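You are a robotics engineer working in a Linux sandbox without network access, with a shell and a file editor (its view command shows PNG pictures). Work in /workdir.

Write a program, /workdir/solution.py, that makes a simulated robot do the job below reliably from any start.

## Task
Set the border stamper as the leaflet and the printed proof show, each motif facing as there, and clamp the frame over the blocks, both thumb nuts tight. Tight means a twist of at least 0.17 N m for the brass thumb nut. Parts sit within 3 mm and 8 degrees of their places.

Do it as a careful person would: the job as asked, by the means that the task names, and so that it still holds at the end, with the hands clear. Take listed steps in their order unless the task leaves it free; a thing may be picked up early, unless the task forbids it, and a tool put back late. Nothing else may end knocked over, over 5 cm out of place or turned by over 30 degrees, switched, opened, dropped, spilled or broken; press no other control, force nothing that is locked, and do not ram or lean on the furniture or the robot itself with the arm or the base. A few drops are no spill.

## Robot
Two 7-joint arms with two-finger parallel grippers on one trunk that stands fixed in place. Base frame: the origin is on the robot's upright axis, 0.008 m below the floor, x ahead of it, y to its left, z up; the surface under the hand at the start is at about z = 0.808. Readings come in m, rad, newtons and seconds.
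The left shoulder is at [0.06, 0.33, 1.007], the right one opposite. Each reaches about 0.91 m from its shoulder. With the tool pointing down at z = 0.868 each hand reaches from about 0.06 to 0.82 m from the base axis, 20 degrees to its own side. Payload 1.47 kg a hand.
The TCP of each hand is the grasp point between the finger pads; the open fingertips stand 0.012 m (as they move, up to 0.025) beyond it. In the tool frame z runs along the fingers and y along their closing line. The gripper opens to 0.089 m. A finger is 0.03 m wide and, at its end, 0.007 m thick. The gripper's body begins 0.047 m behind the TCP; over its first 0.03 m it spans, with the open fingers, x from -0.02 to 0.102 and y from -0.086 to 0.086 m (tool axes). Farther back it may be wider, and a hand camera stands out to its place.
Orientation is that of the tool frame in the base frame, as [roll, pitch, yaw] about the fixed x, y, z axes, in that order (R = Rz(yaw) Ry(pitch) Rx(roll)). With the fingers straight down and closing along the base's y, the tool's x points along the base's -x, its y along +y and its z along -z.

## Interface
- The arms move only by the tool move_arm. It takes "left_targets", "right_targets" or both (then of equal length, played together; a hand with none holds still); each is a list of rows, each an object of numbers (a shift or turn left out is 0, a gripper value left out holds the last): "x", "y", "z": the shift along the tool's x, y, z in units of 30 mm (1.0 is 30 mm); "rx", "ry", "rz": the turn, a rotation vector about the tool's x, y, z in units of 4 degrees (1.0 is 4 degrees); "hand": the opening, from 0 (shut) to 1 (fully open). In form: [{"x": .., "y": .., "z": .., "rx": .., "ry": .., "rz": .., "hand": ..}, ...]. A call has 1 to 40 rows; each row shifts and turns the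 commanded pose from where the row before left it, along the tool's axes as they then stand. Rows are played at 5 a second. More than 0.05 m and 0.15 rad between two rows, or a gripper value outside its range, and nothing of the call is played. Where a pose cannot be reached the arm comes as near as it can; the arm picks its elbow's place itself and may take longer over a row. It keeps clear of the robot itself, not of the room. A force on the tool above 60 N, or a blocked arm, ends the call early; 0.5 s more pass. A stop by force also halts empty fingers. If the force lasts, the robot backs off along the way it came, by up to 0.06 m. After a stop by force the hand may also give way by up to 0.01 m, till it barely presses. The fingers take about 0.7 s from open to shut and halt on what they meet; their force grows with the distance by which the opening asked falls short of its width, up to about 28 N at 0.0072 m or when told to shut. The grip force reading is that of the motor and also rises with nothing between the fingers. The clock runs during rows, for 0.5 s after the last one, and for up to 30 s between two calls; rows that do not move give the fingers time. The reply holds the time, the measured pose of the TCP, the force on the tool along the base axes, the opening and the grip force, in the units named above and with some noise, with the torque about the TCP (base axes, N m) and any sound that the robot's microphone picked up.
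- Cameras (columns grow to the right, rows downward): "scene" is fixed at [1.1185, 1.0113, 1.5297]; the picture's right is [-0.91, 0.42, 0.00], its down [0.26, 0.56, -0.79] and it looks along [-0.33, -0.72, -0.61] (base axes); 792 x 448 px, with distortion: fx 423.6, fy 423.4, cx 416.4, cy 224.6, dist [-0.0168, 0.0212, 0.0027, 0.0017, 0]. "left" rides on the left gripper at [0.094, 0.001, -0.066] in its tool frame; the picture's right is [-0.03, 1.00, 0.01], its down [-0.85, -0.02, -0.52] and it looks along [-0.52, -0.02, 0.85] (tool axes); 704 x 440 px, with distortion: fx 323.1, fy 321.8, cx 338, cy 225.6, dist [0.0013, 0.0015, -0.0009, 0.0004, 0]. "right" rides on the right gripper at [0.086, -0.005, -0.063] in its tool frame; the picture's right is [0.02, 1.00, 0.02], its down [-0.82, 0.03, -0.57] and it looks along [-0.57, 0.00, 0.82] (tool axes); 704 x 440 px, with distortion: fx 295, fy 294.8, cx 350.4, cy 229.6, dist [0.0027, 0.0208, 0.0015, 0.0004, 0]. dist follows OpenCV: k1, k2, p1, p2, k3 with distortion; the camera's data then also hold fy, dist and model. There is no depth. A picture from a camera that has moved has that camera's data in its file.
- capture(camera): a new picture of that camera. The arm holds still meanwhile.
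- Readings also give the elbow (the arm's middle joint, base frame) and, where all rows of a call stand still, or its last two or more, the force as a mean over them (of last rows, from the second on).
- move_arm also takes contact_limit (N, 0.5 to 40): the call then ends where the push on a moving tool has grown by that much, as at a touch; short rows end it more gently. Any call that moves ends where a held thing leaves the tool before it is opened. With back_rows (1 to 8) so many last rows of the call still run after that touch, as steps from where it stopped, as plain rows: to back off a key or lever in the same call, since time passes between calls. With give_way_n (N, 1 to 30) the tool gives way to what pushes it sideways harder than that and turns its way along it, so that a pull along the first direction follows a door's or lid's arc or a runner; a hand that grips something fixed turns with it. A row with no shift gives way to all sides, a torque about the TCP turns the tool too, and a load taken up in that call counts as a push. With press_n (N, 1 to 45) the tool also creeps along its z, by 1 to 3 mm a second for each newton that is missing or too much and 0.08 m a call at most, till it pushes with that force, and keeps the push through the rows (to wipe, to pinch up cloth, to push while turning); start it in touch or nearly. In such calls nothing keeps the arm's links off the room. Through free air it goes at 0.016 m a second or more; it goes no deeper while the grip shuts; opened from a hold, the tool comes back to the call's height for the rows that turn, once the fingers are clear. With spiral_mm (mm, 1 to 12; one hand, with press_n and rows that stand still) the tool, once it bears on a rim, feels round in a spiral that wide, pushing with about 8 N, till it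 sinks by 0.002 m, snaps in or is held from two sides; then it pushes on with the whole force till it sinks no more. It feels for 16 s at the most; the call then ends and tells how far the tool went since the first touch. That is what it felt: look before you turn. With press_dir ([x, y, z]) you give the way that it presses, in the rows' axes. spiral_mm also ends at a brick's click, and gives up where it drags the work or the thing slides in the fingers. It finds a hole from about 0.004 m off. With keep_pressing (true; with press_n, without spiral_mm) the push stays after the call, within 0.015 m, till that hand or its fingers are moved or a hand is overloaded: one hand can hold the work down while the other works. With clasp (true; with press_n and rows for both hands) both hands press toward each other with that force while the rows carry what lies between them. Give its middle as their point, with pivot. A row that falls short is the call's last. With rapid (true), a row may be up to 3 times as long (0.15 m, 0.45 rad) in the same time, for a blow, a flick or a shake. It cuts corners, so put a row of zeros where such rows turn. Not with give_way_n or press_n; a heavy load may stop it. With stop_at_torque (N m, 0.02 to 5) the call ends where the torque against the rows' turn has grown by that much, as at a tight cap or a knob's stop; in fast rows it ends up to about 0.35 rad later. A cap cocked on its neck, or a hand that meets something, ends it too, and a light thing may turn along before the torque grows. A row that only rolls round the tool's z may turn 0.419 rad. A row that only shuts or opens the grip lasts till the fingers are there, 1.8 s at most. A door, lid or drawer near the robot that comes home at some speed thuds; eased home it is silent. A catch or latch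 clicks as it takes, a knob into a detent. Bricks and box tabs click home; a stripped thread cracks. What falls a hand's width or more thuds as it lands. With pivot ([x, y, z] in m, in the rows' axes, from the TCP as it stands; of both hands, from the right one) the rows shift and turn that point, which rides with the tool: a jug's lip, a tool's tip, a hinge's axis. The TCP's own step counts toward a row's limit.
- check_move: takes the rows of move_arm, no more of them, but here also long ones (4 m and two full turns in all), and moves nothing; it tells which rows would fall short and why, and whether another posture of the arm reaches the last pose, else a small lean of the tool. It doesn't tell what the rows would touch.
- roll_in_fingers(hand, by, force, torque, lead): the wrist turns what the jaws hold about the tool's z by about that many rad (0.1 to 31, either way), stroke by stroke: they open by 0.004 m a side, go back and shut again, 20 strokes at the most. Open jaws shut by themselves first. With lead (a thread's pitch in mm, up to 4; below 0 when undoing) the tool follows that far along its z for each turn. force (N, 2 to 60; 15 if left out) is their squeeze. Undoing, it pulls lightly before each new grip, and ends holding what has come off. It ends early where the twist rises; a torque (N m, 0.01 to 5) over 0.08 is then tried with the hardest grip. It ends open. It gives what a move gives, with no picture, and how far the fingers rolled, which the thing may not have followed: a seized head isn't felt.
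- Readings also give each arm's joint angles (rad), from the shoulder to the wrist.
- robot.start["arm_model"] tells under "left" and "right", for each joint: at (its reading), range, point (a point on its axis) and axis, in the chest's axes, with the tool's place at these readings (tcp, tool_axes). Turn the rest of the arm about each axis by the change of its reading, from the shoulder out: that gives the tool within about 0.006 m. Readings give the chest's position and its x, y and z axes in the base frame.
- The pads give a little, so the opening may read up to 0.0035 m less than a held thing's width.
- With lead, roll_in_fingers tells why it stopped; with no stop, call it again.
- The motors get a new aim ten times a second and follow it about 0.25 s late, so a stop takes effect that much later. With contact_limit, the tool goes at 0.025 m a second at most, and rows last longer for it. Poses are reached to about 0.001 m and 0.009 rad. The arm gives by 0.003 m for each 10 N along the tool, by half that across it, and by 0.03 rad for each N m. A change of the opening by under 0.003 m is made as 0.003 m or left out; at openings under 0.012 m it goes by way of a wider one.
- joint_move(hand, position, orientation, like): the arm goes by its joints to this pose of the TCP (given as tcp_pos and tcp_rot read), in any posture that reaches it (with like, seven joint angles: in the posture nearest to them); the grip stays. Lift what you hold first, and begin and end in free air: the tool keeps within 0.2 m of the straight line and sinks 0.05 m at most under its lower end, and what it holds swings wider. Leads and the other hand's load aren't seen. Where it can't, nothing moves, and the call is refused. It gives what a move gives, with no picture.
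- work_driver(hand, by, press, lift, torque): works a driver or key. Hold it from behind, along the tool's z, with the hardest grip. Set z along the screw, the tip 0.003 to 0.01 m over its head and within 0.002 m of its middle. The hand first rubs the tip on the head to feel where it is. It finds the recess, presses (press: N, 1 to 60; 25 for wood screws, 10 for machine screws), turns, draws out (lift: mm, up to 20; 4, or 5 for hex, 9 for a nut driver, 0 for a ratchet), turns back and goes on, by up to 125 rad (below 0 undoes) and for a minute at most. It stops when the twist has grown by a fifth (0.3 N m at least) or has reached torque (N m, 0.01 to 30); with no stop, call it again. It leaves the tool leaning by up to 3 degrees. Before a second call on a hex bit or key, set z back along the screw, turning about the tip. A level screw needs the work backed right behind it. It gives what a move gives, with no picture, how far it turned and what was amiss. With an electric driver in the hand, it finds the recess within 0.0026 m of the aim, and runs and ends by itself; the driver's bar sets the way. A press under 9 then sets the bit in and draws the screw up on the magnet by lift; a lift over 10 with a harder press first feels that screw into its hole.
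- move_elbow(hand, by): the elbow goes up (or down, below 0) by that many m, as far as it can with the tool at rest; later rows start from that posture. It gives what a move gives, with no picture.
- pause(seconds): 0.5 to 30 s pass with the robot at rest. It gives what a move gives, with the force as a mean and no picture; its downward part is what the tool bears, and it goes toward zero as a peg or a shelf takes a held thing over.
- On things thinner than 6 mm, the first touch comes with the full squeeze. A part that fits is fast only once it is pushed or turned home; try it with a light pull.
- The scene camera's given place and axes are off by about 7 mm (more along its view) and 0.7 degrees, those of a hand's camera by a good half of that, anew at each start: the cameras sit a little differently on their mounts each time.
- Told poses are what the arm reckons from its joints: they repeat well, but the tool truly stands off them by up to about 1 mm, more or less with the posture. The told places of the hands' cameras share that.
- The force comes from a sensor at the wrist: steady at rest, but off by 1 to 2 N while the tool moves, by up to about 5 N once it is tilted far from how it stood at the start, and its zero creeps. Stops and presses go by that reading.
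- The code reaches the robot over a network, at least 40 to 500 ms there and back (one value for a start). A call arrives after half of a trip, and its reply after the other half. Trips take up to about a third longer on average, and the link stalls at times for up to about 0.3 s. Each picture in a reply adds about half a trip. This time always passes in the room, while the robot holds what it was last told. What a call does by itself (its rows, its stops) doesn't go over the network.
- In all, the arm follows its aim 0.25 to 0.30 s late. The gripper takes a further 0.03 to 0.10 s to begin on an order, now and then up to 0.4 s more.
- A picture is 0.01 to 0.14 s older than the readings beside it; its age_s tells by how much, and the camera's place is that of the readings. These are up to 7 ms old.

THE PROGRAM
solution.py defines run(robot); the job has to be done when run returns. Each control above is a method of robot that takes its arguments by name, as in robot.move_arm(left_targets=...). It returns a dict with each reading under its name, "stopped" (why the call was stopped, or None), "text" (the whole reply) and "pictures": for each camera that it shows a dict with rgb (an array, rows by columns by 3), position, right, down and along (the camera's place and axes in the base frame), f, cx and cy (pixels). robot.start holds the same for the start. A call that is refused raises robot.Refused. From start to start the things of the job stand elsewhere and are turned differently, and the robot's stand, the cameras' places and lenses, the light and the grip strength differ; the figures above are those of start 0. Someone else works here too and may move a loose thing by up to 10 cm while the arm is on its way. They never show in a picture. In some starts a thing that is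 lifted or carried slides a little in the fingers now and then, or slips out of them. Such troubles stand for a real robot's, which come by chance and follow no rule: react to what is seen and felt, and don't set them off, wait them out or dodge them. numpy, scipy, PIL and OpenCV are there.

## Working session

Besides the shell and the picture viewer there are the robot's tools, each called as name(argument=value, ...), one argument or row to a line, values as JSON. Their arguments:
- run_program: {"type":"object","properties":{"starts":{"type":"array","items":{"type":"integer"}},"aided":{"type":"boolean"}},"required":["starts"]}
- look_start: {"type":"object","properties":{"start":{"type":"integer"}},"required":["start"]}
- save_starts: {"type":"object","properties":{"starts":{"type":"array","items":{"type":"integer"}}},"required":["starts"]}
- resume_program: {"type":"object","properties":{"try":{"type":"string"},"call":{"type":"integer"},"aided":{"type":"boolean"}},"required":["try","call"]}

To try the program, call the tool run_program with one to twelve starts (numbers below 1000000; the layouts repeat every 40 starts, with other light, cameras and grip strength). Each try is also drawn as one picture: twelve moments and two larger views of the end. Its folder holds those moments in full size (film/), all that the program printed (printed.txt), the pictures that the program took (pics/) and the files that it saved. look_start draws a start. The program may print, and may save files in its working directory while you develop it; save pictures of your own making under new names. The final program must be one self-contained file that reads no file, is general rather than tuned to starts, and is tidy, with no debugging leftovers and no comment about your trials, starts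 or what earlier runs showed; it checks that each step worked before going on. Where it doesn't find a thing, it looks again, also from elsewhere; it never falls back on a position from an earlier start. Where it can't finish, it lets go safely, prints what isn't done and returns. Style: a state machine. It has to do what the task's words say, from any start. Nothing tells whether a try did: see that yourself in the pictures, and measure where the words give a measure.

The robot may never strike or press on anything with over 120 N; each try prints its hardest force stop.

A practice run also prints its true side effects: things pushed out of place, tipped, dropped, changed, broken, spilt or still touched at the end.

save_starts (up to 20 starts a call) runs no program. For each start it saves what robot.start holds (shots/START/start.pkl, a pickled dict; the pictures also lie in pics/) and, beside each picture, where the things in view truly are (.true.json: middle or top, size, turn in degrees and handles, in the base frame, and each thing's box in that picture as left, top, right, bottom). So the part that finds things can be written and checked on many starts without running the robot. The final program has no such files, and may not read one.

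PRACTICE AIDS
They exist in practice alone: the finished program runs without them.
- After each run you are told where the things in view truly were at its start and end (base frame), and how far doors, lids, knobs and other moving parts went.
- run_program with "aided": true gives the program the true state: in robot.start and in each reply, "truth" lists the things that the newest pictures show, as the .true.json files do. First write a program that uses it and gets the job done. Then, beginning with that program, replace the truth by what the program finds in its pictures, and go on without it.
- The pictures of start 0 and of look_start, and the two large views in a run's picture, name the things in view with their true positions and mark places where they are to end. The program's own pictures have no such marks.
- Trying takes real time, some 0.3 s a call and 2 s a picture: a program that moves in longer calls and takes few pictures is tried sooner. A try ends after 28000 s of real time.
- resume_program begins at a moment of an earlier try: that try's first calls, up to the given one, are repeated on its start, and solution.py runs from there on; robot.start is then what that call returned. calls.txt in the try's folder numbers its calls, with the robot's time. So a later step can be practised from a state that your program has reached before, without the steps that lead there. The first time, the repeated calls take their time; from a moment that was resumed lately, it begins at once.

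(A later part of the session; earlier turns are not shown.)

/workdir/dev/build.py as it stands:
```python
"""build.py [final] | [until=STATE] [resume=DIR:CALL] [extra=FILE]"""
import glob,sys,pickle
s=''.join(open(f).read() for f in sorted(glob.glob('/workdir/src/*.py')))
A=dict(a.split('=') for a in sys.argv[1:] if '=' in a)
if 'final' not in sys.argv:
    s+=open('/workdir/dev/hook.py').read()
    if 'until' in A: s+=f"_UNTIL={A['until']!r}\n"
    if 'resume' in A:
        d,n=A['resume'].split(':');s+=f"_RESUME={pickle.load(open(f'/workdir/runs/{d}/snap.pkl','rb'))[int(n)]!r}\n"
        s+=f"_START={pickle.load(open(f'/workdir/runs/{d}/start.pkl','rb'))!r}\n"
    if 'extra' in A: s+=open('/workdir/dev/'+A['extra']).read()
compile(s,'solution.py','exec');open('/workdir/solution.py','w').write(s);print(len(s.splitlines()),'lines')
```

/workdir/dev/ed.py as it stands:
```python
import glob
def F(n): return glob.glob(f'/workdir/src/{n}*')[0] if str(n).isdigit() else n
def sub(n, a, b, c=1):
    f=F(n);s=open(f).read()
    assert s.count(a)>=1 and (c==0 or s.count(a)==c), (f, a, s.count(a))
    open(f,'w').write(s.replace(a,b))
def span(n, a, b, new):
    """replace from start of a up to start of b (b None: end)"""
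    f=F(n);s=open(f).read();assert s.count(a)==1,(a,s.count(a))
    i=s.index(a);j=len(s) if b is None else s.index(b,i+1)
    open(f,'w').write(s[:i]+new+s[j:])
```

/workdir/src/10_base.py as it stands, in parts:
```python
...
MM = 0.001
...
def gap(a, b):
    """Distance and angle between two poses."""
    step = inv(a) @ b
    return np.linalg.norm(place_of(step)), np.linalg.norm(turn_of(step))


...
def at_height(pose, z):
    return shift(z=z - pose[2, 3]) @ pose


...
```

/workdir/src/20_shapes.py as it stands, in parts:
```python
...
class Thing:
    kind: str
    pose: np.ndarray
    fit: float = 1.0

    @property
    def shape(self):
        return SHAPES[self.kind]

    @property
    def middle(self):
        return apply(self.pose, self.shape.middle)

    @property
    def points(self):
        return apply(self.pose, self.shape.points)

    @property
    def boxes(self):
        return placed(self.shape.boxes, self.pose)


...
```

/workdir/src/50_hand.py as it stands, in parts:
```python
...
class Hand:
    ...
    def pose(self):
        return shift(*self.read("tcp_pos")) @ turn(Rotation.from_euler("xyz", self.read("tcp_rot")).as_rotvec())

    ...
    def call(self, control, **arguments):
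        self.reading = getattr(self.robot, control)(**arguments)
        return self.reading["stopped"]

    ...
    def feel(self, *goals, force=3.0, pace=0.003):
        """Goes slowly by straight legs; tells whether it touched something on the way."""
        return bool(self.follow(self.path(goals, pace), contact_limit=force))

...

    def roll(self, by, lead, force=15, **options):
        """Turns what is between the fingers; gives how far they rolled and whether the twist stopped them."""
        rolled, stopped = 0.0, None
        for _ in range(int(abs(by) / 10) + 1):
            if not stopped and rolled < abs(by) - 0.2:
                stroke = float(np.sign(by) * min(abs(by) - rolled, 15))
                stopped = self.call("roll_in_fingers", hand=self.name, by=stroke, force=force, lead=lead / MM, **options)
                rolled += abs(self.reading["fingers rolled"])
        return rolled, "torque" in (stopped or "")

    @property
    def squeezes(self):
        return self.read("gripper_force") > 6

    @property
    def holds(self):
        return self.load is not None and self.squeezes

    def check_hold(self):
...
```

```bash
cd /workdir; python dev/build.py
```

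```text
2309 lines
```

run_program(
  starts=[11,64,55,54,48,53,65,44],
  aided=true,
)

```text
start 11: the program ran to its end; ended at 1692 s after 579 calls; force stops 0; side effects: none; picture: runs/047_start11/film.png
truly, at the start (base frame, m): stamper bed middle [0.781, 0.237, 0.827], turned -131.0 degrees; green leaf block middle [0.388, -0.099, 0.822], turned -38.0 degrees; blue flower block middle [0.333, -0.01, 0.822], turned 178.0 degrees; green leaf block middle [0.502, -0.096, 0.83], turned -93.0 degrees; yellow diamond block middle [0.393, 0.099, 0.822], turned 98.0 degrees; red heart block middle [0.49, 0.213, 0.822], turned -155.0 degrees; yellow diamond block middle [0.542, 0.038, 0.83], turned -46.0 degrees; green leaf block middle [0.425, 0.142, 0.822], turned 141.0 degrees; blue flower block middle [0.609, 0.047, 0.83], turned -167.0 degrees; green leaf block middle [0.619, -0.024, 0.822], turned 135.0 degrees; clamp frame middle [0.704, 0.328, 0.826], turned -95.0 degrees; brass thumb nut middle [0.312, -0.072, 0.817], turned 15.0 degrees; brass thumb nut middle [0.514, 0.139, 0.826], turned -90.0 degrees; filling cup middle [0.478, -0.24, 0.857], turned 52.0 degrees; block board middle [0.514, 0.038, 0.814], turned -129.0 degrees; trigger middle [0.634, -0.314, 0.96], turned to -0.0 degrees (shut 0.0, open 17.0)
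truly, at the end (base frame, m): stamper bed middle [0.782, 0.238, 0.827], turned -131.0 degrees; green leaf block middle [0.703, 0.148, 0.832], turned -131.0 degrees; blue flower block middle [0.842, 0.306, 0.832], turned 49.0 degrees; green leaf block middle [0.822, 0.283, 0.832], turned -131.0 degrees; yellow diamond block middle [0.802, 0.261, 0.832], turned -131.0 degrees; red heart block middle [0.782, 0.238, 0.832], turned -131.0 degrees; yellow diamond block middle [0.763, 0.215, 0.832], turned -131.0 degrees; green leaf block middle [0.861, 0.329, 0.832], turned 49.0 degrees; blue flower block middle [0.723, 0.17, 0.832], turned -41.0 degrees; green leaf block middle [0.743, 0.193, 0.832], turned 49.0 degrees; clamp frame middle [0.782, 0.238, 0.83], turned -131.0 degrees; brass thumb nut middle [0.885, 0.357, 0.841], turned 114.0 degrees; brass thumb nut middle [0.678, 0.119, 0.841], turned 75.0 degrees; creased tea-dyed calico middle [0.54, -0.65, 0.861], its own corners [[0.533, -0.468, 0.861], [0.374, -0.679, 0.861], [0.539, -0.815, 0.861], [0.699, -0.607, 0.861]], 100% lying open
truly, parts that move: trigger turns from 0 (shut) to 17 (open) degrees: -0 at the start, -0 to -0 on the way, -0 at the end; filler flap turns from 0 (shut) to 125 (open) degrees: 0 at the start, 0 to 0 on the way, 0 at the end; spray button slides from 0 (shut) to 5 (open) mm: -0 at the start, -0 to -0 on the way, -0 at the end; steam dial turns from 0 (shut) to 120 (open) degrees: 0 at the start, 0 to 0 on the way, 0 at the end
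[441] TIGHTEN_NUT: the nut has not come tight
[579] The stamper is set and clamped.

start 64: the program ran to its end; ended at 1799 s after 590 calls; force stops 0; side effects: none; picture: runs/047_start64/film.png
truly, at the start (base frame, m): stamper bed middle [0.816, 0.089, 0.824], turned -135.0 degrees; green leaf block middle [0.485, -0.245, 0.818], turned 107.0 degrees; blue flower block middle [0.474, 0.05, 0.818], turned 114.0 degrees; green leaf block middle [0.358, -0.165, 0.818], turned -136.0 degrees; yellow diamond block middle [0.445, -0.13, 0.826], turned -126.0 degrees; red heart block middle [0.507, -0.147, 0.826], turned 176.0 degrees; yellow diamond block middle [0.491, -0.063, 0.826], turned -67.0 degrees; green leaf block middle [0.407, -0.218, 0.818], turned 62.0 degrees; blue flower block middle [0.464, -0.011, 0.826], turned -165.0 degrees; green leaf block middle [0.529, -0.097, 0.826], turned -39.0 degrees; clamp frame middle [0.726, 0.15, 0.822], turned 65.0 degrees; brass thumb nut middle [0.554, -0.156, 0.822], turned 174.0 degrees; brass thumb nut middle [0.432, -0.045, 0.822], turned 151.0 degrees; filling cup middle [0.511, -0.401, 0.854], turned 86.0 degrees; block board middle [0.504, -0.082, 0.81], turned -141.0 degrees; trigger middle [0.573, -0.485, 0.956], turned to -0.0 degrees (shut 0.0, open 17.0)
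truly, at the end (base frame, m): stamper bed middle [0.821, 0.097, 0.824], turned -134.0 degrees; green leaf block middle [0.862, 0.141, 0.828], turned -134.0 degrees; blue flower block middle [0.883, 0.163, 0.828], turned -134.0 degrees; green leaf block middle [0.738, 0.011, 0.828], turned -134.0 degrees; yellow diamond block middle [0.842, 0.119, 0.828], turned 46.0 degrees; red heart block middle [0.821, 0.097, 0.828], turned -134.0 degrees; yellow diamond block middle [0.8, 0.076, 0.828], turned -134.0 degrees; green leaf block middle [0.904, 0.184, 0.828], turned 46.0 degrees; blue flower block middle [0.759, 0.032, 0.828], turned -134.0 degrees; green leaf block middle [0.78, 0.054, 0.828], turned 46.0 degrees; clamp frame middle [0.821, 0.097, 0.826], turned -134.0 degrees; brass thumb nut middle [0.711, -0.017, 0.838], turned -149.0 degrees; brass thumb nut middle [0.93, 0.211, 0.838], turned 30.0 degrees; trigger middle [0.573, -0.485, 0.956], turned to -0.0 degrees (shut 0.0, open 17.0); water sprayer middle [0.553, -0.489, 0.904], turned -168.0 degrees; filling cup middle [0.511, -0.401, 0.854], turned 86.0 degrees
truly, parts that move: trigger turns from 0 (shut) to 17 (open) degrees: -0 at the start, -0 to -0 on the way, -0 at the end; filler flap turns from 0 (shut) to 125 (open) degrees: 0 at the start, 0 to 0 on the way, 0 at the end; spray button slides from 0 (shut) to 5 (open) mm: -0 at the start, -0 to -0 on the way, -0 at the end
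[81] CLEAR_LANE: stopped in row 4 (left hand): the held thing left the tool; the commanded pose is now the measured
[349] PUT_FRAME: stopped in row 39 (left hand): the held thing left the tool; the commanded pose is now the measured
[534] RETURN_BED: the bed has slipped out of the fingers
[590] The stamper is set and clamped.

start 55: the program ran to its end; ended at 1441 s after 429 calls; force stops 0; side effects: none; picture: runs/047_start55/film.png
truly, at the start (base frame, m): stamper bed middle [0.792, 0.057, 0.819], turned -134.0 degrees; green leaf block middle [0.291, -0.23, 0.813], turned 55.0 degrees; blue flower block middle [0.354, -0.121, 0.82], turned 28.0 degrees; green leaf block middle [0.368, -0.038, 0.813], turned 149.0 degrees; yellow diamond block middle [0.452, -0.045, 0.82], turned -173.0 degrees; red heart block middle [0.395, -0.302, 0.813], turned -142.0 degrees; yellow diamond block middle [0.485, -0.257, 0.816], turned -52.0 degrees; green leaf block middle [0.495, -0.012, 0.82], turned -29.0 degrees; blue flower block middle [0.455, -0.187, 0.82], turned -24.0 degrees; green leaf block middle [0.587, -0.08, 0.82], turned 41.0 degrees; clamp frame middle [0.717, 0.141, 0.821], turned 45.0 degrees; brass thumb nut middle [0.58, -0.165, 0.81], turned -152.0 degrees; brass thumb nut middle [0.488, 0.051, 0.809], turned 77.0 degrees; filling cup middle [0.388, -0.387, 0.849], turned 15.0 degrees; block board middle [0.478, -0.116, 0.805], turned -138.0 degrees; trigger middle [0.525, -0.469, 0.951], turned to -0.0 degrees (shut 0.0, open 17.0)
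truly, at the end (base frame, m): stamper bed middle [0.793, 0.067, 0.819], turned -134.0 degrees; green leaf block middle [0.751, 0.025, 0.823], turned 46.0 degrees; blue flower block middle [0.73, 0.003, 0.823], turned 136.0 degrees; green leaf block middle [0.835, 0.11, 0.823], turned -134.0 degrees; yellow diamond block middle [0.814, 0.089, 0.823], turned -134.0 degrees; red heart block middle [0.793, 0.067, 0.823], turned -134.0 degrees; yellow diamond block middle [0.772, 0.046, 0.823], turned 46.0 degrees; green leaf block middle [0.877, 0.153, 0.823], turned 46.0 degrees; blue flower block middle [0.856, 0.132, 0.823], turned 46.0 degrees; green leaf block middle [0.709, -0.019, 0.823], turned -134.0 degrees; clamp frame middle [0.793, 0.066, 0.821], turned -134.0 degrees; brass thumb nut middle [0.903, 0.18, 0.833], turned -34.0 degrees; brass thumb nut middle [0.683, -0.046, 0.833], turned 158.0 degrees; trigger middle [0.525, -0.469, 0.951], turned to -0.0 degrees (shut 0.0, open 17.0); filling cup middle [0.388, -0.387, 0.849], turned 15.0 degrees; water sprayer middle [0.528, -0.488, 0.899], turned -81.0 degrees
truly, parts that move: trigger turns from 0 (shut) to 17 (open) degrees: -0 at the start, -0 to -0 on the way, -0 at the end; filler flap turns from 0 (shut) to 125 (open) degrees: 0 at the start, 0 to 0 on the way, 0 at the end; spray button slides from 0 (shut) to 5 (open) mm: -0 at the start, -0 to -0 on the way, -0 at the end; steam dial turns from 0 (shut) to 120 (open) degrees: 0 at the start, 0 to 0 on the way, 0 at the end
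[429] The stamper is set and clamped.

start 54: the program ran to its end; ended at 1657 s after 490 calls; force stops 0; side effects: none; picture: runs/047_start54/film.png
truly, at the start (base frame, m): stamper bed middle [0.793, 0.221, 0.822], turned -125.0 degrees; green leaf block middle [0.326, -0.038, 0.816], turned -113.0 degrees; blue flower block middle [0.633, 0.052, 0.825], turned -88.0 degrees; green leaf block middle [0.508, 0.184, 0.816], turned 149.0 degrees; yellow diamond block middle [0.61, 0.013, 0.825], turned -92.0 degrees; red heart block middle [0.392, -0.001, 0.825], turned -125.0 degrees; yellow diamond block middle [0.54, 0.137, 0.825], turned 80.0 degrees; green leaf block middle [0.527, -0.085, 0.825], turned -104.0 degrees; blue flower block middle [0.442, 0.005, 0.825], turned -152.0 degrees; green leaf block middle [0.499, -0.16, 0.816], turned 116.0 degrees; clamp frame middle [0.71, 0.288, 0.824], turned -118.0 degrees; brass thumb nut middle [0.403, -0.108, 0.812], turned -42.0 degrees; brass thumb nut middle [0.435, 0.108, 0.812], turned -176.0 degrees; filling cup middle [0.462, -0.271, 0.852], turned 35.0 degrees; proof board middle [0.697, 0.297, 0.812], turned -126.0 degrees; block board middle [0.522, 0.018, 0.809], turned -130.0 degrees
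truly, at the end (base frame, m): stamper bed middle [0.789, 0.223, 0.822], turned -124.0 degrees; green leaf block middle [0.857, 0.322, 0.826], turned 56.0 degrees; blue flower block middle [0.738, 0.149, 0.826], turned 56.0 degrees; green leaf block middle [0.823, 0.273, 0.826], turned -124.0 degrees; yellow diamond block middle [0.773, 0.198, 0.826], turned -124.0 degrees; red heart block middle [0.789, 0.223, 0.826], turned -126.0 degrees; yellow diamond block middle [0.806, 0.248, 0.826], turned 56.0 degrees; green leaf block middle [0.722, 0.124, 0.826], turned -124.0 degrees; blue flower block middle [0.84, 0.297, 0.826], turned -34.0 degrees; green leaf block middle [0.756, 0.173, 0.826], turned 56.0 degrees; clamp frame middle [0.79, 0.223, 0.824], turned -124.0 degrees; brass thumb nut middle [0.7, 0.092, 0.836], turned -115.0 degrees; brass thumb nut middle [0.878, 0.353, 0.836], turned -26.0 degrees; creased tea-dyed calico middle [0.514, -0.683, 0.855], its own corners [[0.516, -0.501, 0.855], [0.346, -0.703, 0.856], [0.504, -0.848, 0.855], [0.674, -0.648, 0.855]], 100% lying open
truly, parts that move: trigger turns from 0 (shut) to 17 (open) degrees: -0 at the start, -0 to -0 on the way, -0 at the end; filler flap turns from 0 (shut) to 125 (open) degrees: 0 at the start, 0 to 0 on the way, 0 at the end; spray button slides from 0 (shut) to 5 (open) mm: -0 at the start, -0 to -0 on the way, -0 at the end; heat dial turns from 0 (shut) to 270 (open) degrees: 0 at the start, 0 to 0 on the way, 0 at the end
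[284] SET_BLOCK: the leaf is not where it was
[490] The stamper is set and clamped.

start 48: the program ran to its end; ended at 1545 s after 561 calls; force stops 0; side effects: none; picture: runs/047_start48/film.png
truly, at the start (base frame, m): stamper bed middle [0.576, 0.229, 0.811], turned -94.0 degrees; green leaf block middle [0.512, -0.179, 0.813], turned 45.0 degrees; blue flower block middle [0.427, -0.012, 0.813], turned -14.0 degrees; green leaf block middle [0.354, -0.079, 0.805], turned 174.0 degrees; yellow diamond block middle [0.413, -0.273, 0.805], turned 123.0 degrees; red heart block middle [0.487, -0.119, 0.813], turned -150.0 degrees; yellow diamond block middle [0.363, -0.254, 0.805], turned -155.0 degrees; green leaf block middle [0.345, -0.147, 0.805], turned 59.0 degrees; blue flower block middle [0.482, -0.245, 0.805], turned 82.0 degrees; green leaf block middle [0.449, 0.034, 0.805], turned 172.0 degrees; clamp frame middle [0.458, 0.247, 0.809], turned -174.0 degrees; brass thumb nut middle [0.352, 0.015, 0.801], turned -97.0 degrees; brass thumb nut middle [0.526, 0.024, 0.804], turned 144.0 degrees; block board middle [0.47, -0.094, 0.797], turned -92.0 degrees; proof board middle [0.435, 0.238, 0.801], turned -92.0 degrees; filling cup middle [0.616, -0.32, 0.841], turned 69.0 degrees
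truly, at the end (base frame, m): stamper bed middle [0.574, 0.233, 0.811], turned -93.0 degrees; green leaf block middle [0.581, 0.354, 0.815], turned 87.0 degrees; blue flower block middle [0.58, 0.324, 0.815], turned 87.0 degrees; green leaf block middle [0.578, 0.294, 0.815], turned -93.0 degrees; yellow diamond block middle [0.576, 0.264, 0.815], turned -93.0 degrees; red heart block middle [0.574, 0.234, 0.815], turned -93.0 degrees; yellow diamond block middle [0.572, 0.204, 0.815], turned -93.0 degrees; green leaf block middle [0.57, 0.174, 0.815], turned 87.0 degrees; blue flower block middle [0.568, 0.144, 0.815], turned 87.0 degrees; green leaf block middle [0.566, 0.114, 0.815], turned -93.0 degrees; clamp frame middle [0.574, 0.234, 0.813], turned -94.0 degrees; brass thumb nut middle [0.583, 0.391, 0.825], turned -39.0 degrees; brass thumb nut middle [0.564, 0.076, 0.825], turned 161.0 degrees; leaflet middle [0.508, 0.665, 0.926], turned -92.0 degrees
truly, parts that move: spray button slides from 0 (shut) to 5 (open) mm: -0 at the start, -0 to -0 on the way, -0 at the end; trigger turns from 0 (shut) to 17 (open) degrees: -0 at the start, -0 to -0 on the way, -0 at the end; steam dial turns from 0 (shut) to 120 (open) degrees: 0 at the start, 0 to 0 on the way, 0 at the end; filler flap turns from 0 (shut) to 125 (open) degrees: 0 at the start, 0 to 0 on the way, 0 at the end
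[150] CLEAR_LANE: the fingers did not get hold of the heart
[561] The stamper is set and clamped.

start 53: the program ran to its end; ended at 1639 s after 618 calls; force stops 0; side effects: none; picture: runs/047_start53/film.png
truly, at the start (base frame, m): stamper bed middle [0.801, 0.097, 0.82], turned -131.0 degrees; green leaf block middle [0.597, -0.161, 0.814], turned -83.0 degrees; blue flower block middle [0.324, -0.162, 0.814], turned 86.0 degrees; green leaf block middle [0.623, -0.053, 0.822], turned -137.0 degrees; yellow diamond block middle [0.433, -0.002, 0.814], turned 150.0 degrees; red heart block middle [0.368, -0.053, 0.814], turned -77.0 degrees; yellow diamond block middle [0.43, -0.16, 0.82], turned -103.0 degrees; green leaf block middle [0.566, 0.031, 0.82], turned -163.0 degrees; blue flower block middle [0.574, -0.02, 0.822], turned 15.0 degrees; green leaf block middle [0.526, -0.04, 0.822], turned -17.0 degrees; clamp frame middle [0.684, 0.184, 0.822], turned -131.0 degrees; brass thumb nut middle [0.494, 0.062, 0.81], turned -69.0 degrees; brass thumb nut middle [0.449, -0.271, 0.81], turned 72.0 degrees; block board middle [0.515, -0.08, 0.807], turned -131.0 degrees; wooden clapper middle [0.613, -0.32, 0.823], turned -49.0 degrees; filling cup middle [0.552, -0.417, 0.85], turned 89.0 degrees
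truly, at the end (base frame, m): stamper bed middle [0.801, 0.094, 0.82], turned -131.0 degrees; green leaf block middle [0.762, 0.048, 0.824], turned 49.0 degrees; blue flower block middle [0.742, 0.025, 0.824], turned 49.0 degrees; green leaf block middle [0.723, 0.003, 0.824], turned -131.0 degrees; yellow diamond block middle [0.781, 0.071, 0.824], turned -131.0 degrees; red heart block middle [0.8, 0.093, 0.824], turned -131.0 degrees; yellow diamond block middle [0.82, 0.116, 0.824], turned 49.0 degrees; green leaf block middle [0.839, 0.139, 0.824], turned -131.0 degrees; blue flower block middle [0.859, 0.162, 0.824], turned 49.0 degrees; green leaf block middle [0.878, 0.184, 0.824], turned 49.0 degrees; clamp frame middle [0.801, 0.093, 0.822], turned 49.0 degrees; brass thumb nut middle [0.904, 0.213, 0.834], turned 29.0 degrees; brass thumb nut middle [0.698, -0.026, 0.834], turned -102.0 degrees; trigger middle [0.626, -0.478, 0.952], turned to -0.0 degrees (shut 0.0, open 17.0)
truly, parts that move: trigger turns from 0 (shut) to 17 (open) degrees: -0 at the start, -0 to -0 on the way, -0 at the end; filler flap turns from 0 (shut) to 125 (open) degrees: 0 at the start, 0 to 0 on the way, 0 at the end; spray button slides from 0 (shut) to 5 (open) mm: -0 at the start, -0 to -0 on the way, -0 at the end; steam dial turns from 0 (shut) to 120 (open) degrees: 0 at the start, 0 to 0 on the way, 0 at the end
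[81] CLEAR_LANE: the fingers did not get hold of the leaf
[386] PUT_NUT: stopped in row 8 (right hand): the held thing left the tool; the commanded pose is now the measured o
[618] The stamper is set and clamped.

start 65: the program ran to its end; ended at 1422 s after 483 calls; force stops 0; side effects: none; picture: runs/047_start65/film.png
truly, at the start (base frame, m): stamper bed middle [0.425, 0.547, 0.817], turned -88.0 degrees; green leaf block middle [0.335, 0.051, 0.811], turned 65.0 degrees; blue flower block middle [0.265, 0.18, 0.811], turned 178.0 degrees; green leaf block middle [0.26, 0.135, 0.811], turned -133.0 degrees; yellow diamond block middle [0.389, 0.229, 0.819], turned 179.0 degrees; red heart block middle [0.434, 0.291, 0.819], turned -135.0 degrees; yellow diamond block middle [0.492, 0.219, 0.815], turned 96.0 degrees; green leaf block middle [0.256, 0.257, 0.811], turned 72.0 degrees; blue flower block middle [0.453, 0.175, 0.819], turned -94.0 degrees; green leaf block middle [0.453, 0.126, 0.819], turned -133.0 degrees; clamp frame middle [0.341, 0.55, 0.819], turned -89.0 degrees; brass thumb nut middle [0.434, 0.065, 0.807], turned 14.0 degrees; brass thumb nut middle [0.479, 0.334, 0.81], turned 172.0 degrees; proof board middle [0.316, 0.549, 0.807], turned -89.0 degrees; spray button middle [0.657, 0.608, 0.942], slid to -0.0 (shut 0.0, open 0.005); steam dial middle [0.661, 0.627, 0.945], turned to 0.0 degrees (shut 0.0, open 120.0)
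truly, at the end (base frame, m): stamper bed middle [0.425, 0.55, 0.817], turned -88.0 degrees; green leaf block middle [0.427, 0.489, 0.821], turned 92.0 degrees; blue flower block middle [0.422, 0.64, 0.821], turned 92.0 degrees; green leaf block middle [0.421, 0.67, 0.821], turned 92.0 degrees; yellow diamond block middle [0.426, 0.52, 0.821], turned -88.0 degrees; red heart block middle [0.425, 0.55, 0.821], turned -88.0 degrees; yellow diamond block middle [0.424, 0.58, 0.821], turned -88.0 degrees; green leaf block middle [0.423, 0.61, 0.821], turned -88.0 degrees; blue flower block middle [0.429, 0.46, 0.821], turned -178.0 degrees; green leaf block middle [0.43, 0.43, 0.821], turned -88.0 degrees; clamp frame middle [0.426, 0.55, 0.819], turned 92.0 degrees; brass thumb nut middle [0.42, 0.708, 0.831], turned -20.0 degrees; brass thumb nut middle [0.431, 0.392, 0.831], turned -37.0 degrees; proof board middle [0.316, 0.549, 0.807], turned -89.0 degrees
truly, parts that move: spray button slides from 0 (shut) to 5 (open) mm: -0 at the start, -0 to -0 on the way, -0 at the end; steam dial turns from 0 (shut) to 120 (open) degrees: 0 at the start, 0 to 0 on the way, 0 at the end; filler flap turns from 0 (shut) to 125 (open) degrees: 0 at the start, 0 to 0 on the way, 0 at the end; trigger turns from 0 (shut) to 17 (open) degrees: -0 at the start, -0 to -0 on the way, -0 at the end
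[483] The stamper is set and clamped.

start 44: the program ran to its end; ended at 1689 s after 503 calls; force stops 0; side effects: none; picture: runs/047_start44/film.png
truly, at the start (base frame, m): stamper bed middle [0.413, 0.578, 0.814], turned -91.0 degrees; green leaf block middle [0.265, 0.34, 0.808], turned 138.0 degrees; blue flower block middle [0.377, 0.228, 0.816], turned 28.0 degrees; green leaf block middle [0.446, 0.227, 0.816], turned -78.0 degrees; yellow diamond block middle [0.403, 0.344, 0.808], turned 168.0 degrees; red heart block middle [0.473, 0.016, 0.808], turned -112.0 degrees; yellow diamond block middle [0.431, 0.169, 0.816], turned 154.0 degrees; green leaf block middle [0.474, 0.138, 0.816], turned -125.0 degrees; blue flower block middle [0.383, 0.159, 0.816], turned -71.0 degrees; green leaf block middle [0.489, 0.297, 0.808], turned -64.0 degrees; clamp frame middle [0.3, 0.559, 0.813], turned -116.0 degrees; brass thumb nut middle [0.336, 0.169, 0.811], turned 116.0 degrees; brass thumb nut middle [0.315, 0.097, 0.811], turned 76.0 degrees; filling cup middle [0.552, -0.016, 0.844], turned 121.0 degrees; block board middle [0.384, 0.204, 0.8], turned -83.0 degrees; proof board middle [0.303, 0.559, 0.804], turned -88.0 degrees
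truly, at the end (base frame, m): stamper bed middle [0.412, 0.58, 0.814], turned -90.0 degrees; green leaf block middle [0.412, 0.641, 0.818], turned -90.0 degrees; blue flower block middle [0.412, 0.49, 0.818], turned -180.0 degrees; green leaf block middle [0.412, 0.46, 0.818], turned -90.0 degrees; yellow diamond block middle [0.412, 0.611, 0.818], turned 90.0 degrees; red heart block middle [0.413, 0.581, 0.818], turned -90.0 degrees; yellow diamond block middle [0.413, 0.551, 0.818], turned -90.0 degrees; green leaf block middle [0.412, 0.52, 0.818], turned 90.0 degrees; blue flower block middle [0.412, 0.671, 0.818], turned -180.0 degrees; green leaf block middle [0.412, 0.701, 0.818], turned 90.0 degrees; clamp frame middle [0.413, 0.581, 0.816], turned -90.0 degrees; brass thumb nut middle [0.412, 0.422, 0.828], turned -74.0 degrees; brass thumb nut middle [0.412, 0.738, 0.828], turned 150.0 degrees; proof board middle [0.303, 0.559, 0.804], turned -88.0 degrees
truly, parts that move: spray button slides from 0 (shut) to 5 (open) mm: -0 at the start, -0 to -0 on the way, -0 at the end; steam dial turns from 0 (shut) to 120 (open) degrees: 0 at the start, 0 to 0 on the way, 0 at the end; filler flap turns from 0 (shut) to 125 (open) degrees: 0 at the start, 0 to 0 on the way, 0 at the end; trigger turns from 0 (shut) to 17 (open) degrees: -0 at the start, -0 to -0 on the way, -0 at the end; heat dial turns from 0 (shut) to 270 (open) degrees: 0 at the start, 0 to 0 on the way, 0 at the end
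[503] The stamper is set and clamped.
```

```bash
cd /workdir; timeout 100 python dev/verdict.py 047; grep -aH "NOTE\|CRASH\|EMPTYF" runs/047*/log.txt | cut -c1-220 | head -40; dev/lg 047_start11 410 422 120; for r in runs/047*; do grep -a " roll " $r/log.txt | sed -E 's/.* ([0-9]+s)\] +roll /\1 /; s/the twist at the wrist rose to the torque asked for/T/; s/the jaws are shut, and hold nothing/EMPTY/; s/(z [0-9.]+).*/\1/; s/None //; s/z 0.8/z/' | tr '\n' ';'; echo; done;  dev/lg 047_start64 522 590 150 | grep -av "feel\|elbow"
```

```text
047_start11 OK worst 1.1 bed moved 1 0.0 puts 5 failedfits 0 slips 0 short 0 [579 p109 1692s] end cpu 291
047_start44 OK worst 1.5 bed moved 2 1.0 puts 4 failedfits 0 slips 0 short 0 [503 p84 1688s] end cpu 241
047_start48 OK worst 2.0 bed moved 4 1.0 puts 3 failedfits 0 slips 0 short 0 [561 p111 1545s] end cpu 278
047_start53 OK worst 1.9 bed moved 3 0.0 puts 4 failedfits 1 slips 1 short 1 [618 p108 1639s] end cpu 301
047_start54 OK worst 1.3 bed moved 4 1.0 puts 2 failedfits 0 slips 0 short 0 [490 p95 1657s] end cpu 262
047_start55 OK worst 1.3 bed moved 10 0.0 puts 1 failedfits 0 slips 0 short 0 [429 p78 1441s] end cpu 223
047_start64 OK worst 1.5 bed moved 9 1.0 puts 5 failedfits 0 slips 1 short 2 [590 p109 1799s] end cpu 366
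047_start65 OK worst 1.2 bed moved 3 0.0 puts 3 failedfits 0 slips 0 short 0 [483 p89 1422s] end cpu 237
[411 p76] feel False [0.4 0.1 0.7] 0.03 [ 0. -0.6 0.1]
[412 p76] held nut 25.9 18.1 (-0.4 -0.0 35.2 y-0.0 t180.0)
[413 p76] press [0.8797, 1.1712]
[414 p76] roll None 14.992 z 0.879 
[415 p76] roll the grip shut on nothing 5.236 z 0.8812 w: [-0.0701, -0.2879, 1.2719]|chest position: [-0.0002, -0.0, 1.0
[416 p76] roll the jaws are shut, and hold nothing 0.0 z 0.8812 01, -0.2879, 1.2719]|chest position: [-0.0002, -0.0, 1.0
[417 p76] roll the jaws are shut, and hold nothing 0.0 z 0.8812 01, -0.2879, 1.2719]|chest position: [-0.0002, -0.0, 1.0
[418 p76] roll the jaws are shut, and hold nothing 0.0 z 0.8812 01, -0.2879, 1.2719]|chest position: [-0.0002, -0.0, 1.0
[419 p76] roll the jaws are shut, and hold nothing 0.0 z 0.8812 01, -0.2879, 1.2719]|chest position: [-0.0002, -0.0, 1.0
[420 p76] roll the jaws are shut, and hold nothing 0.0 z 0.8812 01, -0.2879, 1.2719]|chest position: [-0.0002, -0.0, 1.0
1026s 14.992 z79;1057s the grip shut on nothing 5.236 z812;1059s EMPTY 0.0 z812;1061s EMPTY 0.0 z812;1064s EMPTY 0.0 z812;1066s EMPTY 0.0 z812;1068s EMPTY 0.0 z812;1260s T 9.913 z733;1273s T 0.157 z732;1425s 14.992 z802;1477s 14.992 z788;1511s T 4.032 z783;1524s T 0.017 z784;
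1143s 14.992 z632;1196s 14.992 z611;1231s T 4.032 z606;1243s T 0.262 z607;1410s 14.992 z663;1465s 14.992 z638;1500s T 4.206 z635;1512s T 0.017 z636;
1010s 14.992 z603;1073s 14.992 z571;1099s T 4.014 z565;1111s T 0.017 z565;1267s 14.992 z585;1319s 14.992 z565;1352s T 4.241 z553;1365s T 0.017 z568;
1001s 14.992 z689;1062s 14.992 z66;1088s T 3.962 z653;1100s T 0.017 z653;1372s 14.992 z687;1435s 14.992 z651;1460s T 4.224 z65;1473s T 0.017 z65;
1113s 14.992 z728;1177s 14.992 z722;1210s T 4.136 z711;1222s T 0.0 z712;1374s 14.992 z738;1429s 14.992 z715;1463s T 4.032 z711;1475s T 0.017 z712;
889s 14.992 z669;955s 14.992 z647;981s T 4.171 z647;993s T 0.017 z649;1142s 14.992 z679;1196s 14.992 z648;1230s T 4.224 z646;1242s T 0.017 z647;
1173s 14.992 z754;1234s 14.992 z736;1260s T 4.433 z73;1272s T 0.017 z729;1428s 14.992 z751;1480s 14.992 z73;1513s T 4.049 z725;1525s T 0.017 z725;
936s 14.992 z666;996s 14.992 z636;1021s T 3.822 z631;1033s T 0.017 z63;1172s 14.992 z676;1231s 14.992 z661;1256s T 3.822 z656;1268s T 0.017 z657;
[525 p98] bed True (328.2 -106.2 4.9 y-34.5 t0.4) 0.77 err[-0.4 0.9 0.1] y0.1 t0
[525 p98] sits True nut (0.2 -0.2 0.3 y8.7 t1.0) 0.85 err[-0.4 -0.4 0.7] y-5.2 t0
[525 p98] RETURN_BED cpu 309
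[530 p99] bed True (328.4 -107.0 4.9 y-34.4 t0.4) 0.74 err[-1.2 1.3 0.1] y0.2 t0
[533 p99] held bed 56.3 27.6 (152.4 -0.0 54.4 y180.0 t169.6)
[534 p99] !! RETURN_BED: the bed has slipped out of the fingers 
[534 p99] RECOVER cpu 313
[546 p102] bed True (325.5 -106.7 6.0 y-33.0 t0.0) 0.75 err[-0.9 0.2 1.2] y0.6 t0
[555 p105] parts
[555 p105] COUNT_PARTS cpu 350
[555 p105] RETURN_BED cpu 350
[558 p106] bed True (325.5 -107.3 4.8 y-33.1 t0.2) 0.72 err[-1.3 0.6 -0.1] y0.5 t0
[563 p106] held bed 56.0 27.8 (153.4 0.0 53.1 y-180.0 t170.0)
[586 p109] bed True (-7.5 -3.4 -0.0 y1.1 t0.0) 0.69 err[-1.2 -0.1 1.2] y0.7 t0
[586 p109] WITHDRAW cpu 366
[590 p109] !! The stamper is set and clamped. 
[590 p109] end cpu 366
```

```bash
cd /workdir; cp -r src src_bak5; cat > dev/t.py <<'E'
from ed import *
span(50,'    def roll(self','    @property\n    def squeezes','''    def roll(self, by, lead, force=15, **options):
        """Turns what is between the fingers; gives how far they rolled and whether the twist stopped them.

        The hand creeps up or down as it rolls, so it is brought back to the thread's height now and then.
        """
        rolled, stopped, height = 0.0, None, self.pose[2, 3]
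        for _ in range(int(abs(by) / 6) + 1):
            if stopped or rolled > abs(by) - 0.2:
                break
            on_thread = at_height(self.pose, height - lead * rolled / (2 * np.pi))
            if gap(self.pose, on_thread)[0] > MM:
                self.feel(on_thread)
            stroke = float(np.sign(by) * min(abs(by) - rolled, 10))
            stopped = self.call("roll_in_fingers", hand=self.name, by=stroke, force=force, lead=lead / MM, **options)
            rolled += abs(self.reading["fingers rolled"])
        return rolled, "torque" in (stopped or "")

''')
E
cd dev; python t.py; cd ..; sed -n 40,200p src/20_shapes.py; cat src/30_view.py
```

```text
        for path in zip(ring, ring[1:]) if len(outline) == 4 else [ring]:
            self.line(path)
        return self

    def solid(self, outline, bottom, top):
        normals = np.cross(unit(raised(np.roll(outline, -1, 0) - outline, 0)), Z)
        self.solids.append((np.r_[normals, [Z, -Z]], np.r_[dot(normals, raised(outline, 0)), top, -bottom]))
        self.boxes.append(Box(np.eye(4), np.r_[outline.min(0), bottom], np.r_[outline.max(0), top]))
        return self

    def surround(self, outer, inner, bottom, top):
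        """Four solids that fill the space between two rectangles."""
        (x, y), (length, width) = np.add(outer, inner) / 4, np.subtract(outer, inner) / 2
        for side in (-1, 1):
            self.solid(rectangle(outer[0], width, y=side * y), bottom, top)
            self.solid(rectangle(length, outer[1], x=side * x), bottom, top)
        return self

    def walls(self, outline, bottom, top):
        for corner in outline:
            bulge = np.r_[unit(corner - outline.mean(0)), 0] * (len(outline) > 4)
            self.line([np.r_[corner, bottom], np.r_[corner, top]], bulge)
        return self.rim(outline, bottom).rim(outline, top)

    def prism(self, outline, bottom, top):
        return self.walls(outline, bottom, top).solid(outline, bottom, top)

    def _sight_table(self):
        seen = abs(self.SIGHTS @ self.ways.T) < 0.95
        seen &= abs(unit(self.SIGHTS * (1, 1, 0)) @ self.bulges.T) < 0.131
        for solid in self.solids:
            seen &= ~np.array([blocked(self.points, sight, *solid) for sight in self.SIGHTS])
        return seen

    def shown(self, rays):
        """Which edge samples the thing itself leaves in sight along the rays."""
        index = (np.rint(unit(rays) * 6).astype(int) + 6) @ (169, 13, 1)
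        return self._sight_table[index, np.arange(len(self.points))]


BED_LENGTH, BED_WIDTH, BED_TOP = 350 * MM, 56 * MM, 15 * MM
POCKETS, POCKET_FLOOR = np.arange(-4, 5) * 30 * MM, 10.5 * MM
STUDS, STUD, STUD_TOP = (-158 * MM, 158 * MM), 6 * MM, 35 * MM
HEEL = -170 * MM    # where the bed stands when its other end is raised
FLANGE, FLANGE_TOP, BODY, BODY_TOP, BLOCK_TOP = 26 * MM, 5 * MM, 20 * MM, 20.5 * MM, 23 * MM
FRAME_LENGTH, FRAME_WIDTH, FRAME_TOP, WINDOW = 346 * MM, 42 * MM, 8 * MM, (265 * MM, 23 * MM)
NUT, COLLAR_TOP, NUT_TOP = 25 * MM, 5 * MM, 14.5 * MM
BOARD_TOP, REST_TOP = 8 * MM, 16 * MM
PROOF_LENGTH, PROOF_WIDTH = 350 * MM, 105 * MM
CUP_TOP = 95 * MM
TABLE_HEIGHT = 0.8    # roughly; the bed tells the true one


def motif_outlines():
    t = np.linspace(0, 2 * np.pi, 72, endpoint=False)
    heart = np.c_[16 * np.sin(t) ** 3, 13 * np.cos(t) - 5 * np.cos(2 * t) - 2 * np.cos(3 * t) - np.cos(4 * t) + 2.5]
    off = (t + np.pi / 4) % (np.pi / 2) - np.pi / 4
    petals = 5.3 * np.cos(off) + np.sqrt(3.9 ** 2 - (5.3 * np.sin(off)) ** 2)
    half_leaf = np.array([(8.8, 0.1), (0.4, 5), (-1.9, 5.7), (-3.9, 4.7), (-4.8, 2.8), (-4.3, 1), (-9, 1)])
    return {"heart": heart * (0.54, 0.57) * MM,
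            "flower": np.c_[np.cos(t), np.sin(t)] * petals[:, None] * MM,
            "leaf": np.r_[half_leaf, half_leaf[::-1] * (1, -1)] * MM,
            "diamond": np.array([(5.1, 0), (0, 9.2), (-5.1, 0), (0, -9.2)]) * MM}


def block_shape(kind):
    shape = Shape(kind, 2.5 * MM, 11 * MM).prism(rectangle(FLANGE, FLANGE), 0, FLANGE_TOP)
    return shape.prism(rectangle(BODY, BODY), FLANGE_TOP, BODY_TOP).rim(MOTIFS[kind], BLOCK_TOP)


def nut_shape():
    shape = Shape("nut", 2 * MM, 9 * MM).prism(circle(7 * MM), 0, COLLAR_TOP).prism(circle(NUT / 2), COLLAR_TOP, NUT_TOP)
    return shape.rim(circle(3.5 * MM), NUT_TOP).rim(circle(3.5 * MM), 0)


def bed_shape():
    shape = Shape("bed", 6 * MM, BED_TOP).walls(rectangle(BED_LENGTH, BED_WIDTH), 2 * MM, BED_TOP)
    shape.solid(rectangle(BED_LENGTH, BED_WIDTH), 2 * MM, POCKET_FLOOR)
    for x in POCKETS:
        shape.rim(rectangle(28 * MM, 28 * MM, x), BED_TOP)
    for x in STUDS:
        shape.prism(circle(STUD / 2, x), BED_TOP, STUD_TOP - 2 * MM)
    return shape.surround((BED_LENGTH, BED_WIDTH), (268 * MM, 28 * MM), 2 * MM, BED_TOP)


def frame_shape():
    shape = Shape("frame", 5 * MM, FRAME_TOP).walls(rectangle(FRAME_LENGTH, FRAME_WIDTH), 0, FRAME_TOP)
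    shape.walls(rectangle(*WINDOW), 0, FRAME_TOP)
    for x in STUDS:
        shape.rim(circle(3.5 * MM, x), FRAME_TOP)
    return shape.surround((FRAME_LENGTH, FRAME_WIDTH), WINDOW, 0, FRAME_TOP)


MOTIFS = motif_outlines()
SHAPES = {shape.kind: shape for shape in [*map(block_shape, MOTIFS), nut_shape(), bed_shape(), frame_shape()]}
SYMMETRY = {"heart": 1, "leaf": 1, "diamond": 2, "flower": 4, "frame": 2, "nut": 12}
HUES = {"heart": (-60, 22), "diamond": (22, 75), "leaf": (75, 180), "flower": (180, 280)}
FAINT_FIT, LEAST_FIT, GOOD_FIT = 0.33, 0.46, 0.6
UPRIGHT = 7 * DEG


def like_poses(kind, pose):
    """The poses in which a thing of that kind looks the same."""
    return [pose @ turn(Z * 2 * np.pi * k / SYMMETRY[kind]) for k in range(SYMMETRY[kind])]


@dataclass(eq=False)
class Thing:
    kind: str
    pose: np.ndarray
    fit: float = 1.0

    @property
    def shape(self):
        return SHAPES[self.kind]

    @property
    def middle(self):
        return apply(self.pose, self.shape.middle)

    @property
    def points(self):
        return apply(self.pose, self.shape.points)

    @property
    def boxes(self):
        return placed(self.shape.boxes, self.pose)


class Stamper:
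    """The bed and the parts that are mounted on it, as one shape."""
    kind, middle = "bed", SHAPES["bed"].middle

    def __init__(self, parts):
        self.things = [Thing("bed", np.eye(4)), *parts]
        self.boxes = [box for thing in self.things for box in thing.boxes]
        self.points = np.concatenate([thing.points for thing in self.things])
        self.ways = np.concatenate([thing.shape.ways @ thing.pose[:3, :3].T for thing in self.things])

    def shown(self, rays):
        shares = np.split(rays, np.cumsum([len(thing.points) for thing in self.things]), -2)
        seen = np.concatenate([thing.shape.shown(own @ thing.pose[:3, :3]) for thing, own in zip(self.things, shares)], -1)
        eye = self.points[0] + rays.reshape(-1, 3)[0]
        return seen & ~np.any([box.hides(self.points, eye) for box in self.boxes], 0)


# ---------------------------------------------------------------- pictures, and fitting shapes to them

def blur(image, sigma):
    return cv2.GaussianBlur(image, (0, 0), sigma)


class View:
    """A picture, freed of distortion, with the pose of its camera and the fingers that stand in it."""

    def __init__(self, picture, camera, fingers=()):
        self.camera, self.fingers = camera, list(fingers)
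        self.focal, self.centre = np.array([picture["f"], picture["fy"]]), np.array([picture["cx"], picture["cy"]])
        lens = np.r_[np.c_[np.diag(self.focal), self.centre], [Z]]
        size = picture["rgb"].shape[1::-1]
        source = cv2.initUndistortRectifyMap(lens, np.array(picture["dist"]), None, lens, size, cv2.CV_32FC2)[0]
        self.image = cv2.remap(np.float32(picture["rgb"]) / 255, source, None, cv2.INTER_CUBIC,
                               borderMode=cv2.BORDER_REPLICATE).clip(0, 1)
        self.framed = np.float32(((source > 3) & (source < np.subtract(size, 4))).all(-1))
        self.free = self.framed.copy()
        for box in self.fingers:
            outline = cv2.convexHull(np.int32(self.project(box.corners())))
            cv2.fillConvexPoly(self.free, outline, 0)
            cv2.polylines(self.free, [outline], True, 0, 7)
        self.field = edge_field(self.image)
        self._blurred = {0: self.field}

    def project(self, points):
        local = apply(inv(self.camera), points)
        return local[..., :2] / np.maximum(local[..., 2:], 0.005) * self.focal + self.centre

    def ground(self, pixels, z):
        """The points at height z that the pixels show."""
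        rays = raised((np.atleast_2d(pixels) - self.centre) / self.focal, 1) @ self.camera[:3, :3].T
        return place_of(self.camera) + rays * (z - self.camera[2, 3]) / np.minimum(rays[:, 2:], -1e-3)

    @staticmethod
    def sample(layer, pixels):
        spots = np.float32(pixels).clip(-9, 9999).reshape(len(np.atleast_2d(pixels)), -1, 2)
        return cv2.remap(layer, spots, None, cv2.INTER_LINEAR).reshape(pixels.shape[:-1] + layer.shape[2:])

    def shows(self, points, hiders=()):
        """Which points are in the picture and behind neither the fingers nor the other boxes."""
        seen = self.sample(self.framed, self.project(points)) > 0.9
        for box in self.fingers + list(hiders):
            seen &= ~box.hides(points, place_of(self.camera))
        return seen

    def edges(self, shape, poses):
        """Pixels and normals of a shape's edge samples, and which of them the shape leaves in sight."""
        local = inv(self.camera) @ poses
        points, ways = apply(local, shape.points), shape.ways @ np.swapaxes(local[..., :3, :3], -1, -2)
        flat = points[..., :2] / np.maximum(points[..., 2:], 0.005)
        normals = unit(ways[..., :2] - flat * ways[..., 2:])[..., ::-1] * (1, -1)
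        return flat * self.focal + self.centre, normals, shape.shown(-points @ local[..., :3, :3])

    def agreement(self, pixels, normals, sigma=0):
        """From 1 where the picture has an edge with that normal to -1 where it has one across it."""
        if sigma not in self._blurred:
            self._blurred[sigma] = blur(self.field, sigma)
        return dot(self.sample(self._blurred[sigma], pixels), doubled(normals))


def doubled(normals):
    """Directions by twice their angle, so that opposite ones are the same."""
    x, y = normals[..., 0], normals[..., 1]
    return np.stack([x * x - y * y, 2 * x * y], -1)


def channels(image):
    """Brightness and two colour differences, which are weighted up."""
    return image @ np.float32([[0.33, 0.33, 0.33], [1, -1, 0], [0.5, 0.5, -1]]).T


def edge_field(image):
    """The doubled normal of the edge at each pixel, as long as the edge stands out from those around."""
    down, across = np.gradient(blur(channels(np.sqrt(image + 0.03)), 0.7), axis=(0, 1))
    strength = (across ** 2 + down ** 2).sum(-1)
    around = 0.5 * strength + blur(strength, 2.0) + 0.006 ** 2
    return doubled(np.stack([across, down], -1)).sum(2) / around[..., None]


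def score(shape, poses, views, sigma=0, hiders=()):
    """How well the pictures bear out the shape's edges, at one pose or at each of a stack of nearby ones."""
    total, count = 0.0, 1e-6
    points = apply(poses.reshape(-1, 4, 4)[0], shape.points)
    for view in views:
        pixels, normals, seen = view.edges(shape, poses)
        seen = seen & view.shows(points, hiders)
        total = total + (view.agreement(pixels, normals, sigma) * seen).sum(-1)
        count = count + seen.sum(-1)
    return total / np.sqrt(count)


def likeness(shape, pose, views, hiders=()):
    """Correlation of the shape's edges with all edges within its outline; 0 if too little of it shows."""
    sums, share = np.full(3, 1e-9), 0.0
    for view in views:
        pixels, normals, seen = view.edges(shape, pose)
        shown = view.shows(apply(pose, shape.points), hiders)
        if (seen & shown).sum() < 0.1 * seen.sum():
            continue
        inside, outline = np.zeros(view.free.shape, np.uint8), cv2.convexHull(np.int32(pixels[seen & shown] + 0.5))
        cv2.polylines(cv2.fillConvexPoly(inside, outline, 1), [outline], True, 1, 3)
        rows, columns = np.nonzero(inside)
        spots = np.c_[columns, rows]
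        nearest = np.flatnonzero(seen)[cKDTree(pixels[seen]).query(spots)[1]]
        drawn = doubled(normals[nearest]) * np.exp(-dot(spots - pixels[nearest], normals[nearest]) ** 2 / 4)[:, None]
        drawn, found = drawn[shown[nearest]], view.field[rows, columns][shown[nearest]]
        sums += (drawn * found).sum(), (drawn ** 2).sum(), (found ** 2).sum()
        share += (seen & shown).sum() / seen.sum()
    return sums[0] / np.sqrt(sums[1] * max(sums[2], 0.5 * sums[1])) * min(share / 0.2, 1)


def nudged(poses, steps, middle):
    """Poses shifted along their own axes and turned about a point of theirs, by six numbers each."""
    steps = np.atleast_2d(steps)
    moves = np.tile(np.eye(4), (len(steps), 1, 1))
    moves[:, :3, :3] = Rotation.from_rotvec(steps[:, 3:]).as_matrix()
    moves[:, :3, 3] = steps[:, :3] + middle - moves[:, :3, :3] @ middle
    return poses @ moves


def search(shape, seeds, views, spread, hiders=(), sigmas=(3, 2, 2, 1.4, 1, 1, 0, 0)):
    """The best pose near the seeds, by keeping the best of ever finer random steps."""
    chance = np.random.default_rng(0)
    poses = np.array(seeds).reshape(-1, 4, 4)
    for level, sigma in enumerate(sigmas):
        parents = poses[np.arange(max(300, 2 * len(poses))) % len(poses)]
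        steps = chance.normal(size=(len(parents), 6)) * spread * 0.68 ** level
        poses = np.r_[poses, nudged(parents, steps, shape.middle)]
        poses = poses[np.argsort(-score(shape, poses, views, sigma, hiders))[:40 // (level + 1)]]
    return poses[0]


def edge_offsets(view, pixels, normals, reach):
    """How far along its normal the nearest clear edge lies from each pixel, and how clear it is."""
    steps = np.arange(-reach - 1, reach + 1.1, 0.5)
    spots = pixels[:, None] + steps[:, None] * normals[:, None]
    along = normals[:, None, ::-1] * (1, -1)
    profile = channels(sum(view.sample(view.image, spots + side * along) for side in (-1, 0, 1)) / 3)
    slope = np.linalg.norm(ndimage.gaussian_filter1d(profile, 1.0, axis=1, order=1, mode="nearest"), axis=-1)
    before, here, after = slope[:, :-2], slope[:, 1:-1], slope[:, 2:]
    merit = np.sqrt(here) * (here >= np.maximum(before, after)) * np.exp(-(steps[1:-1] / reach) ** 2)
    best = np.arange(len(pixels)), merit.argmax(1)
    fine = (after - before)[best] / np.maximum((2 * here - before - after)[best], 1e-9) / 4
    offsets = steps[1:-1][best[1]] + fine.clip(-0.5, 0.5)
    clear = view.agreement(pixels + offsets[:, None] * normals, normals).clip(0, 1)
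    return offsets, clear ** 2 * (merit[best] > 0)


def refine(shape, expected, views, spread, hiders=()):
    """Draws the shape's edges onto those in the pictures; spread tells how far it may be off the expected pose."""
    pose, trust = expected, 1 / np.maximum(spread, 1e-6) ** 2
    for reach in (3, 2.5, 2, 1.5, 1.5, 1.5):
        off = shift(*-shape.middle) @ inv(expected) @ pose @ shift(*shape.middle)
        matrix, pull = np.diag(trust), -trust * np.r_[place_of(off), turn_of(off)]
        probes = apply(nudged(pose, np.eye(6) * 1e-5, shape.middle), shape.points)
        for view in views:
            pixels, normals, seen = view.edges(shape, pose)
            seen &= view.shows(probes[0], hiders)
            if seen.any():
                offsets, weights = edge_offsets(view, pixels[seen], normals[seen], reach)
                slopes = dot(view.project(probes[:, seen]) - pixels[seen], normals[seen]) / 1e-5
                weighted = slopes * weights / (1 + (2 * offsets / reach) ** 2)
                matrix, pull = matrix + weighted @ slopes.T, pull + weighted @ offsets
        pose = nudged(pose, np.linalg.solve(matrix, pull), shape.middle)[0]
    return pose


def leeway(across=0.0, up=0.0, tilt=0.0, spin=0.0):
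    """How far a pose may be off, in millimetres and degrees."""
    return np.array([across * MM, across * MM, up * MM, tilt * DEG, tilt * DEG, spin * DEG])
```

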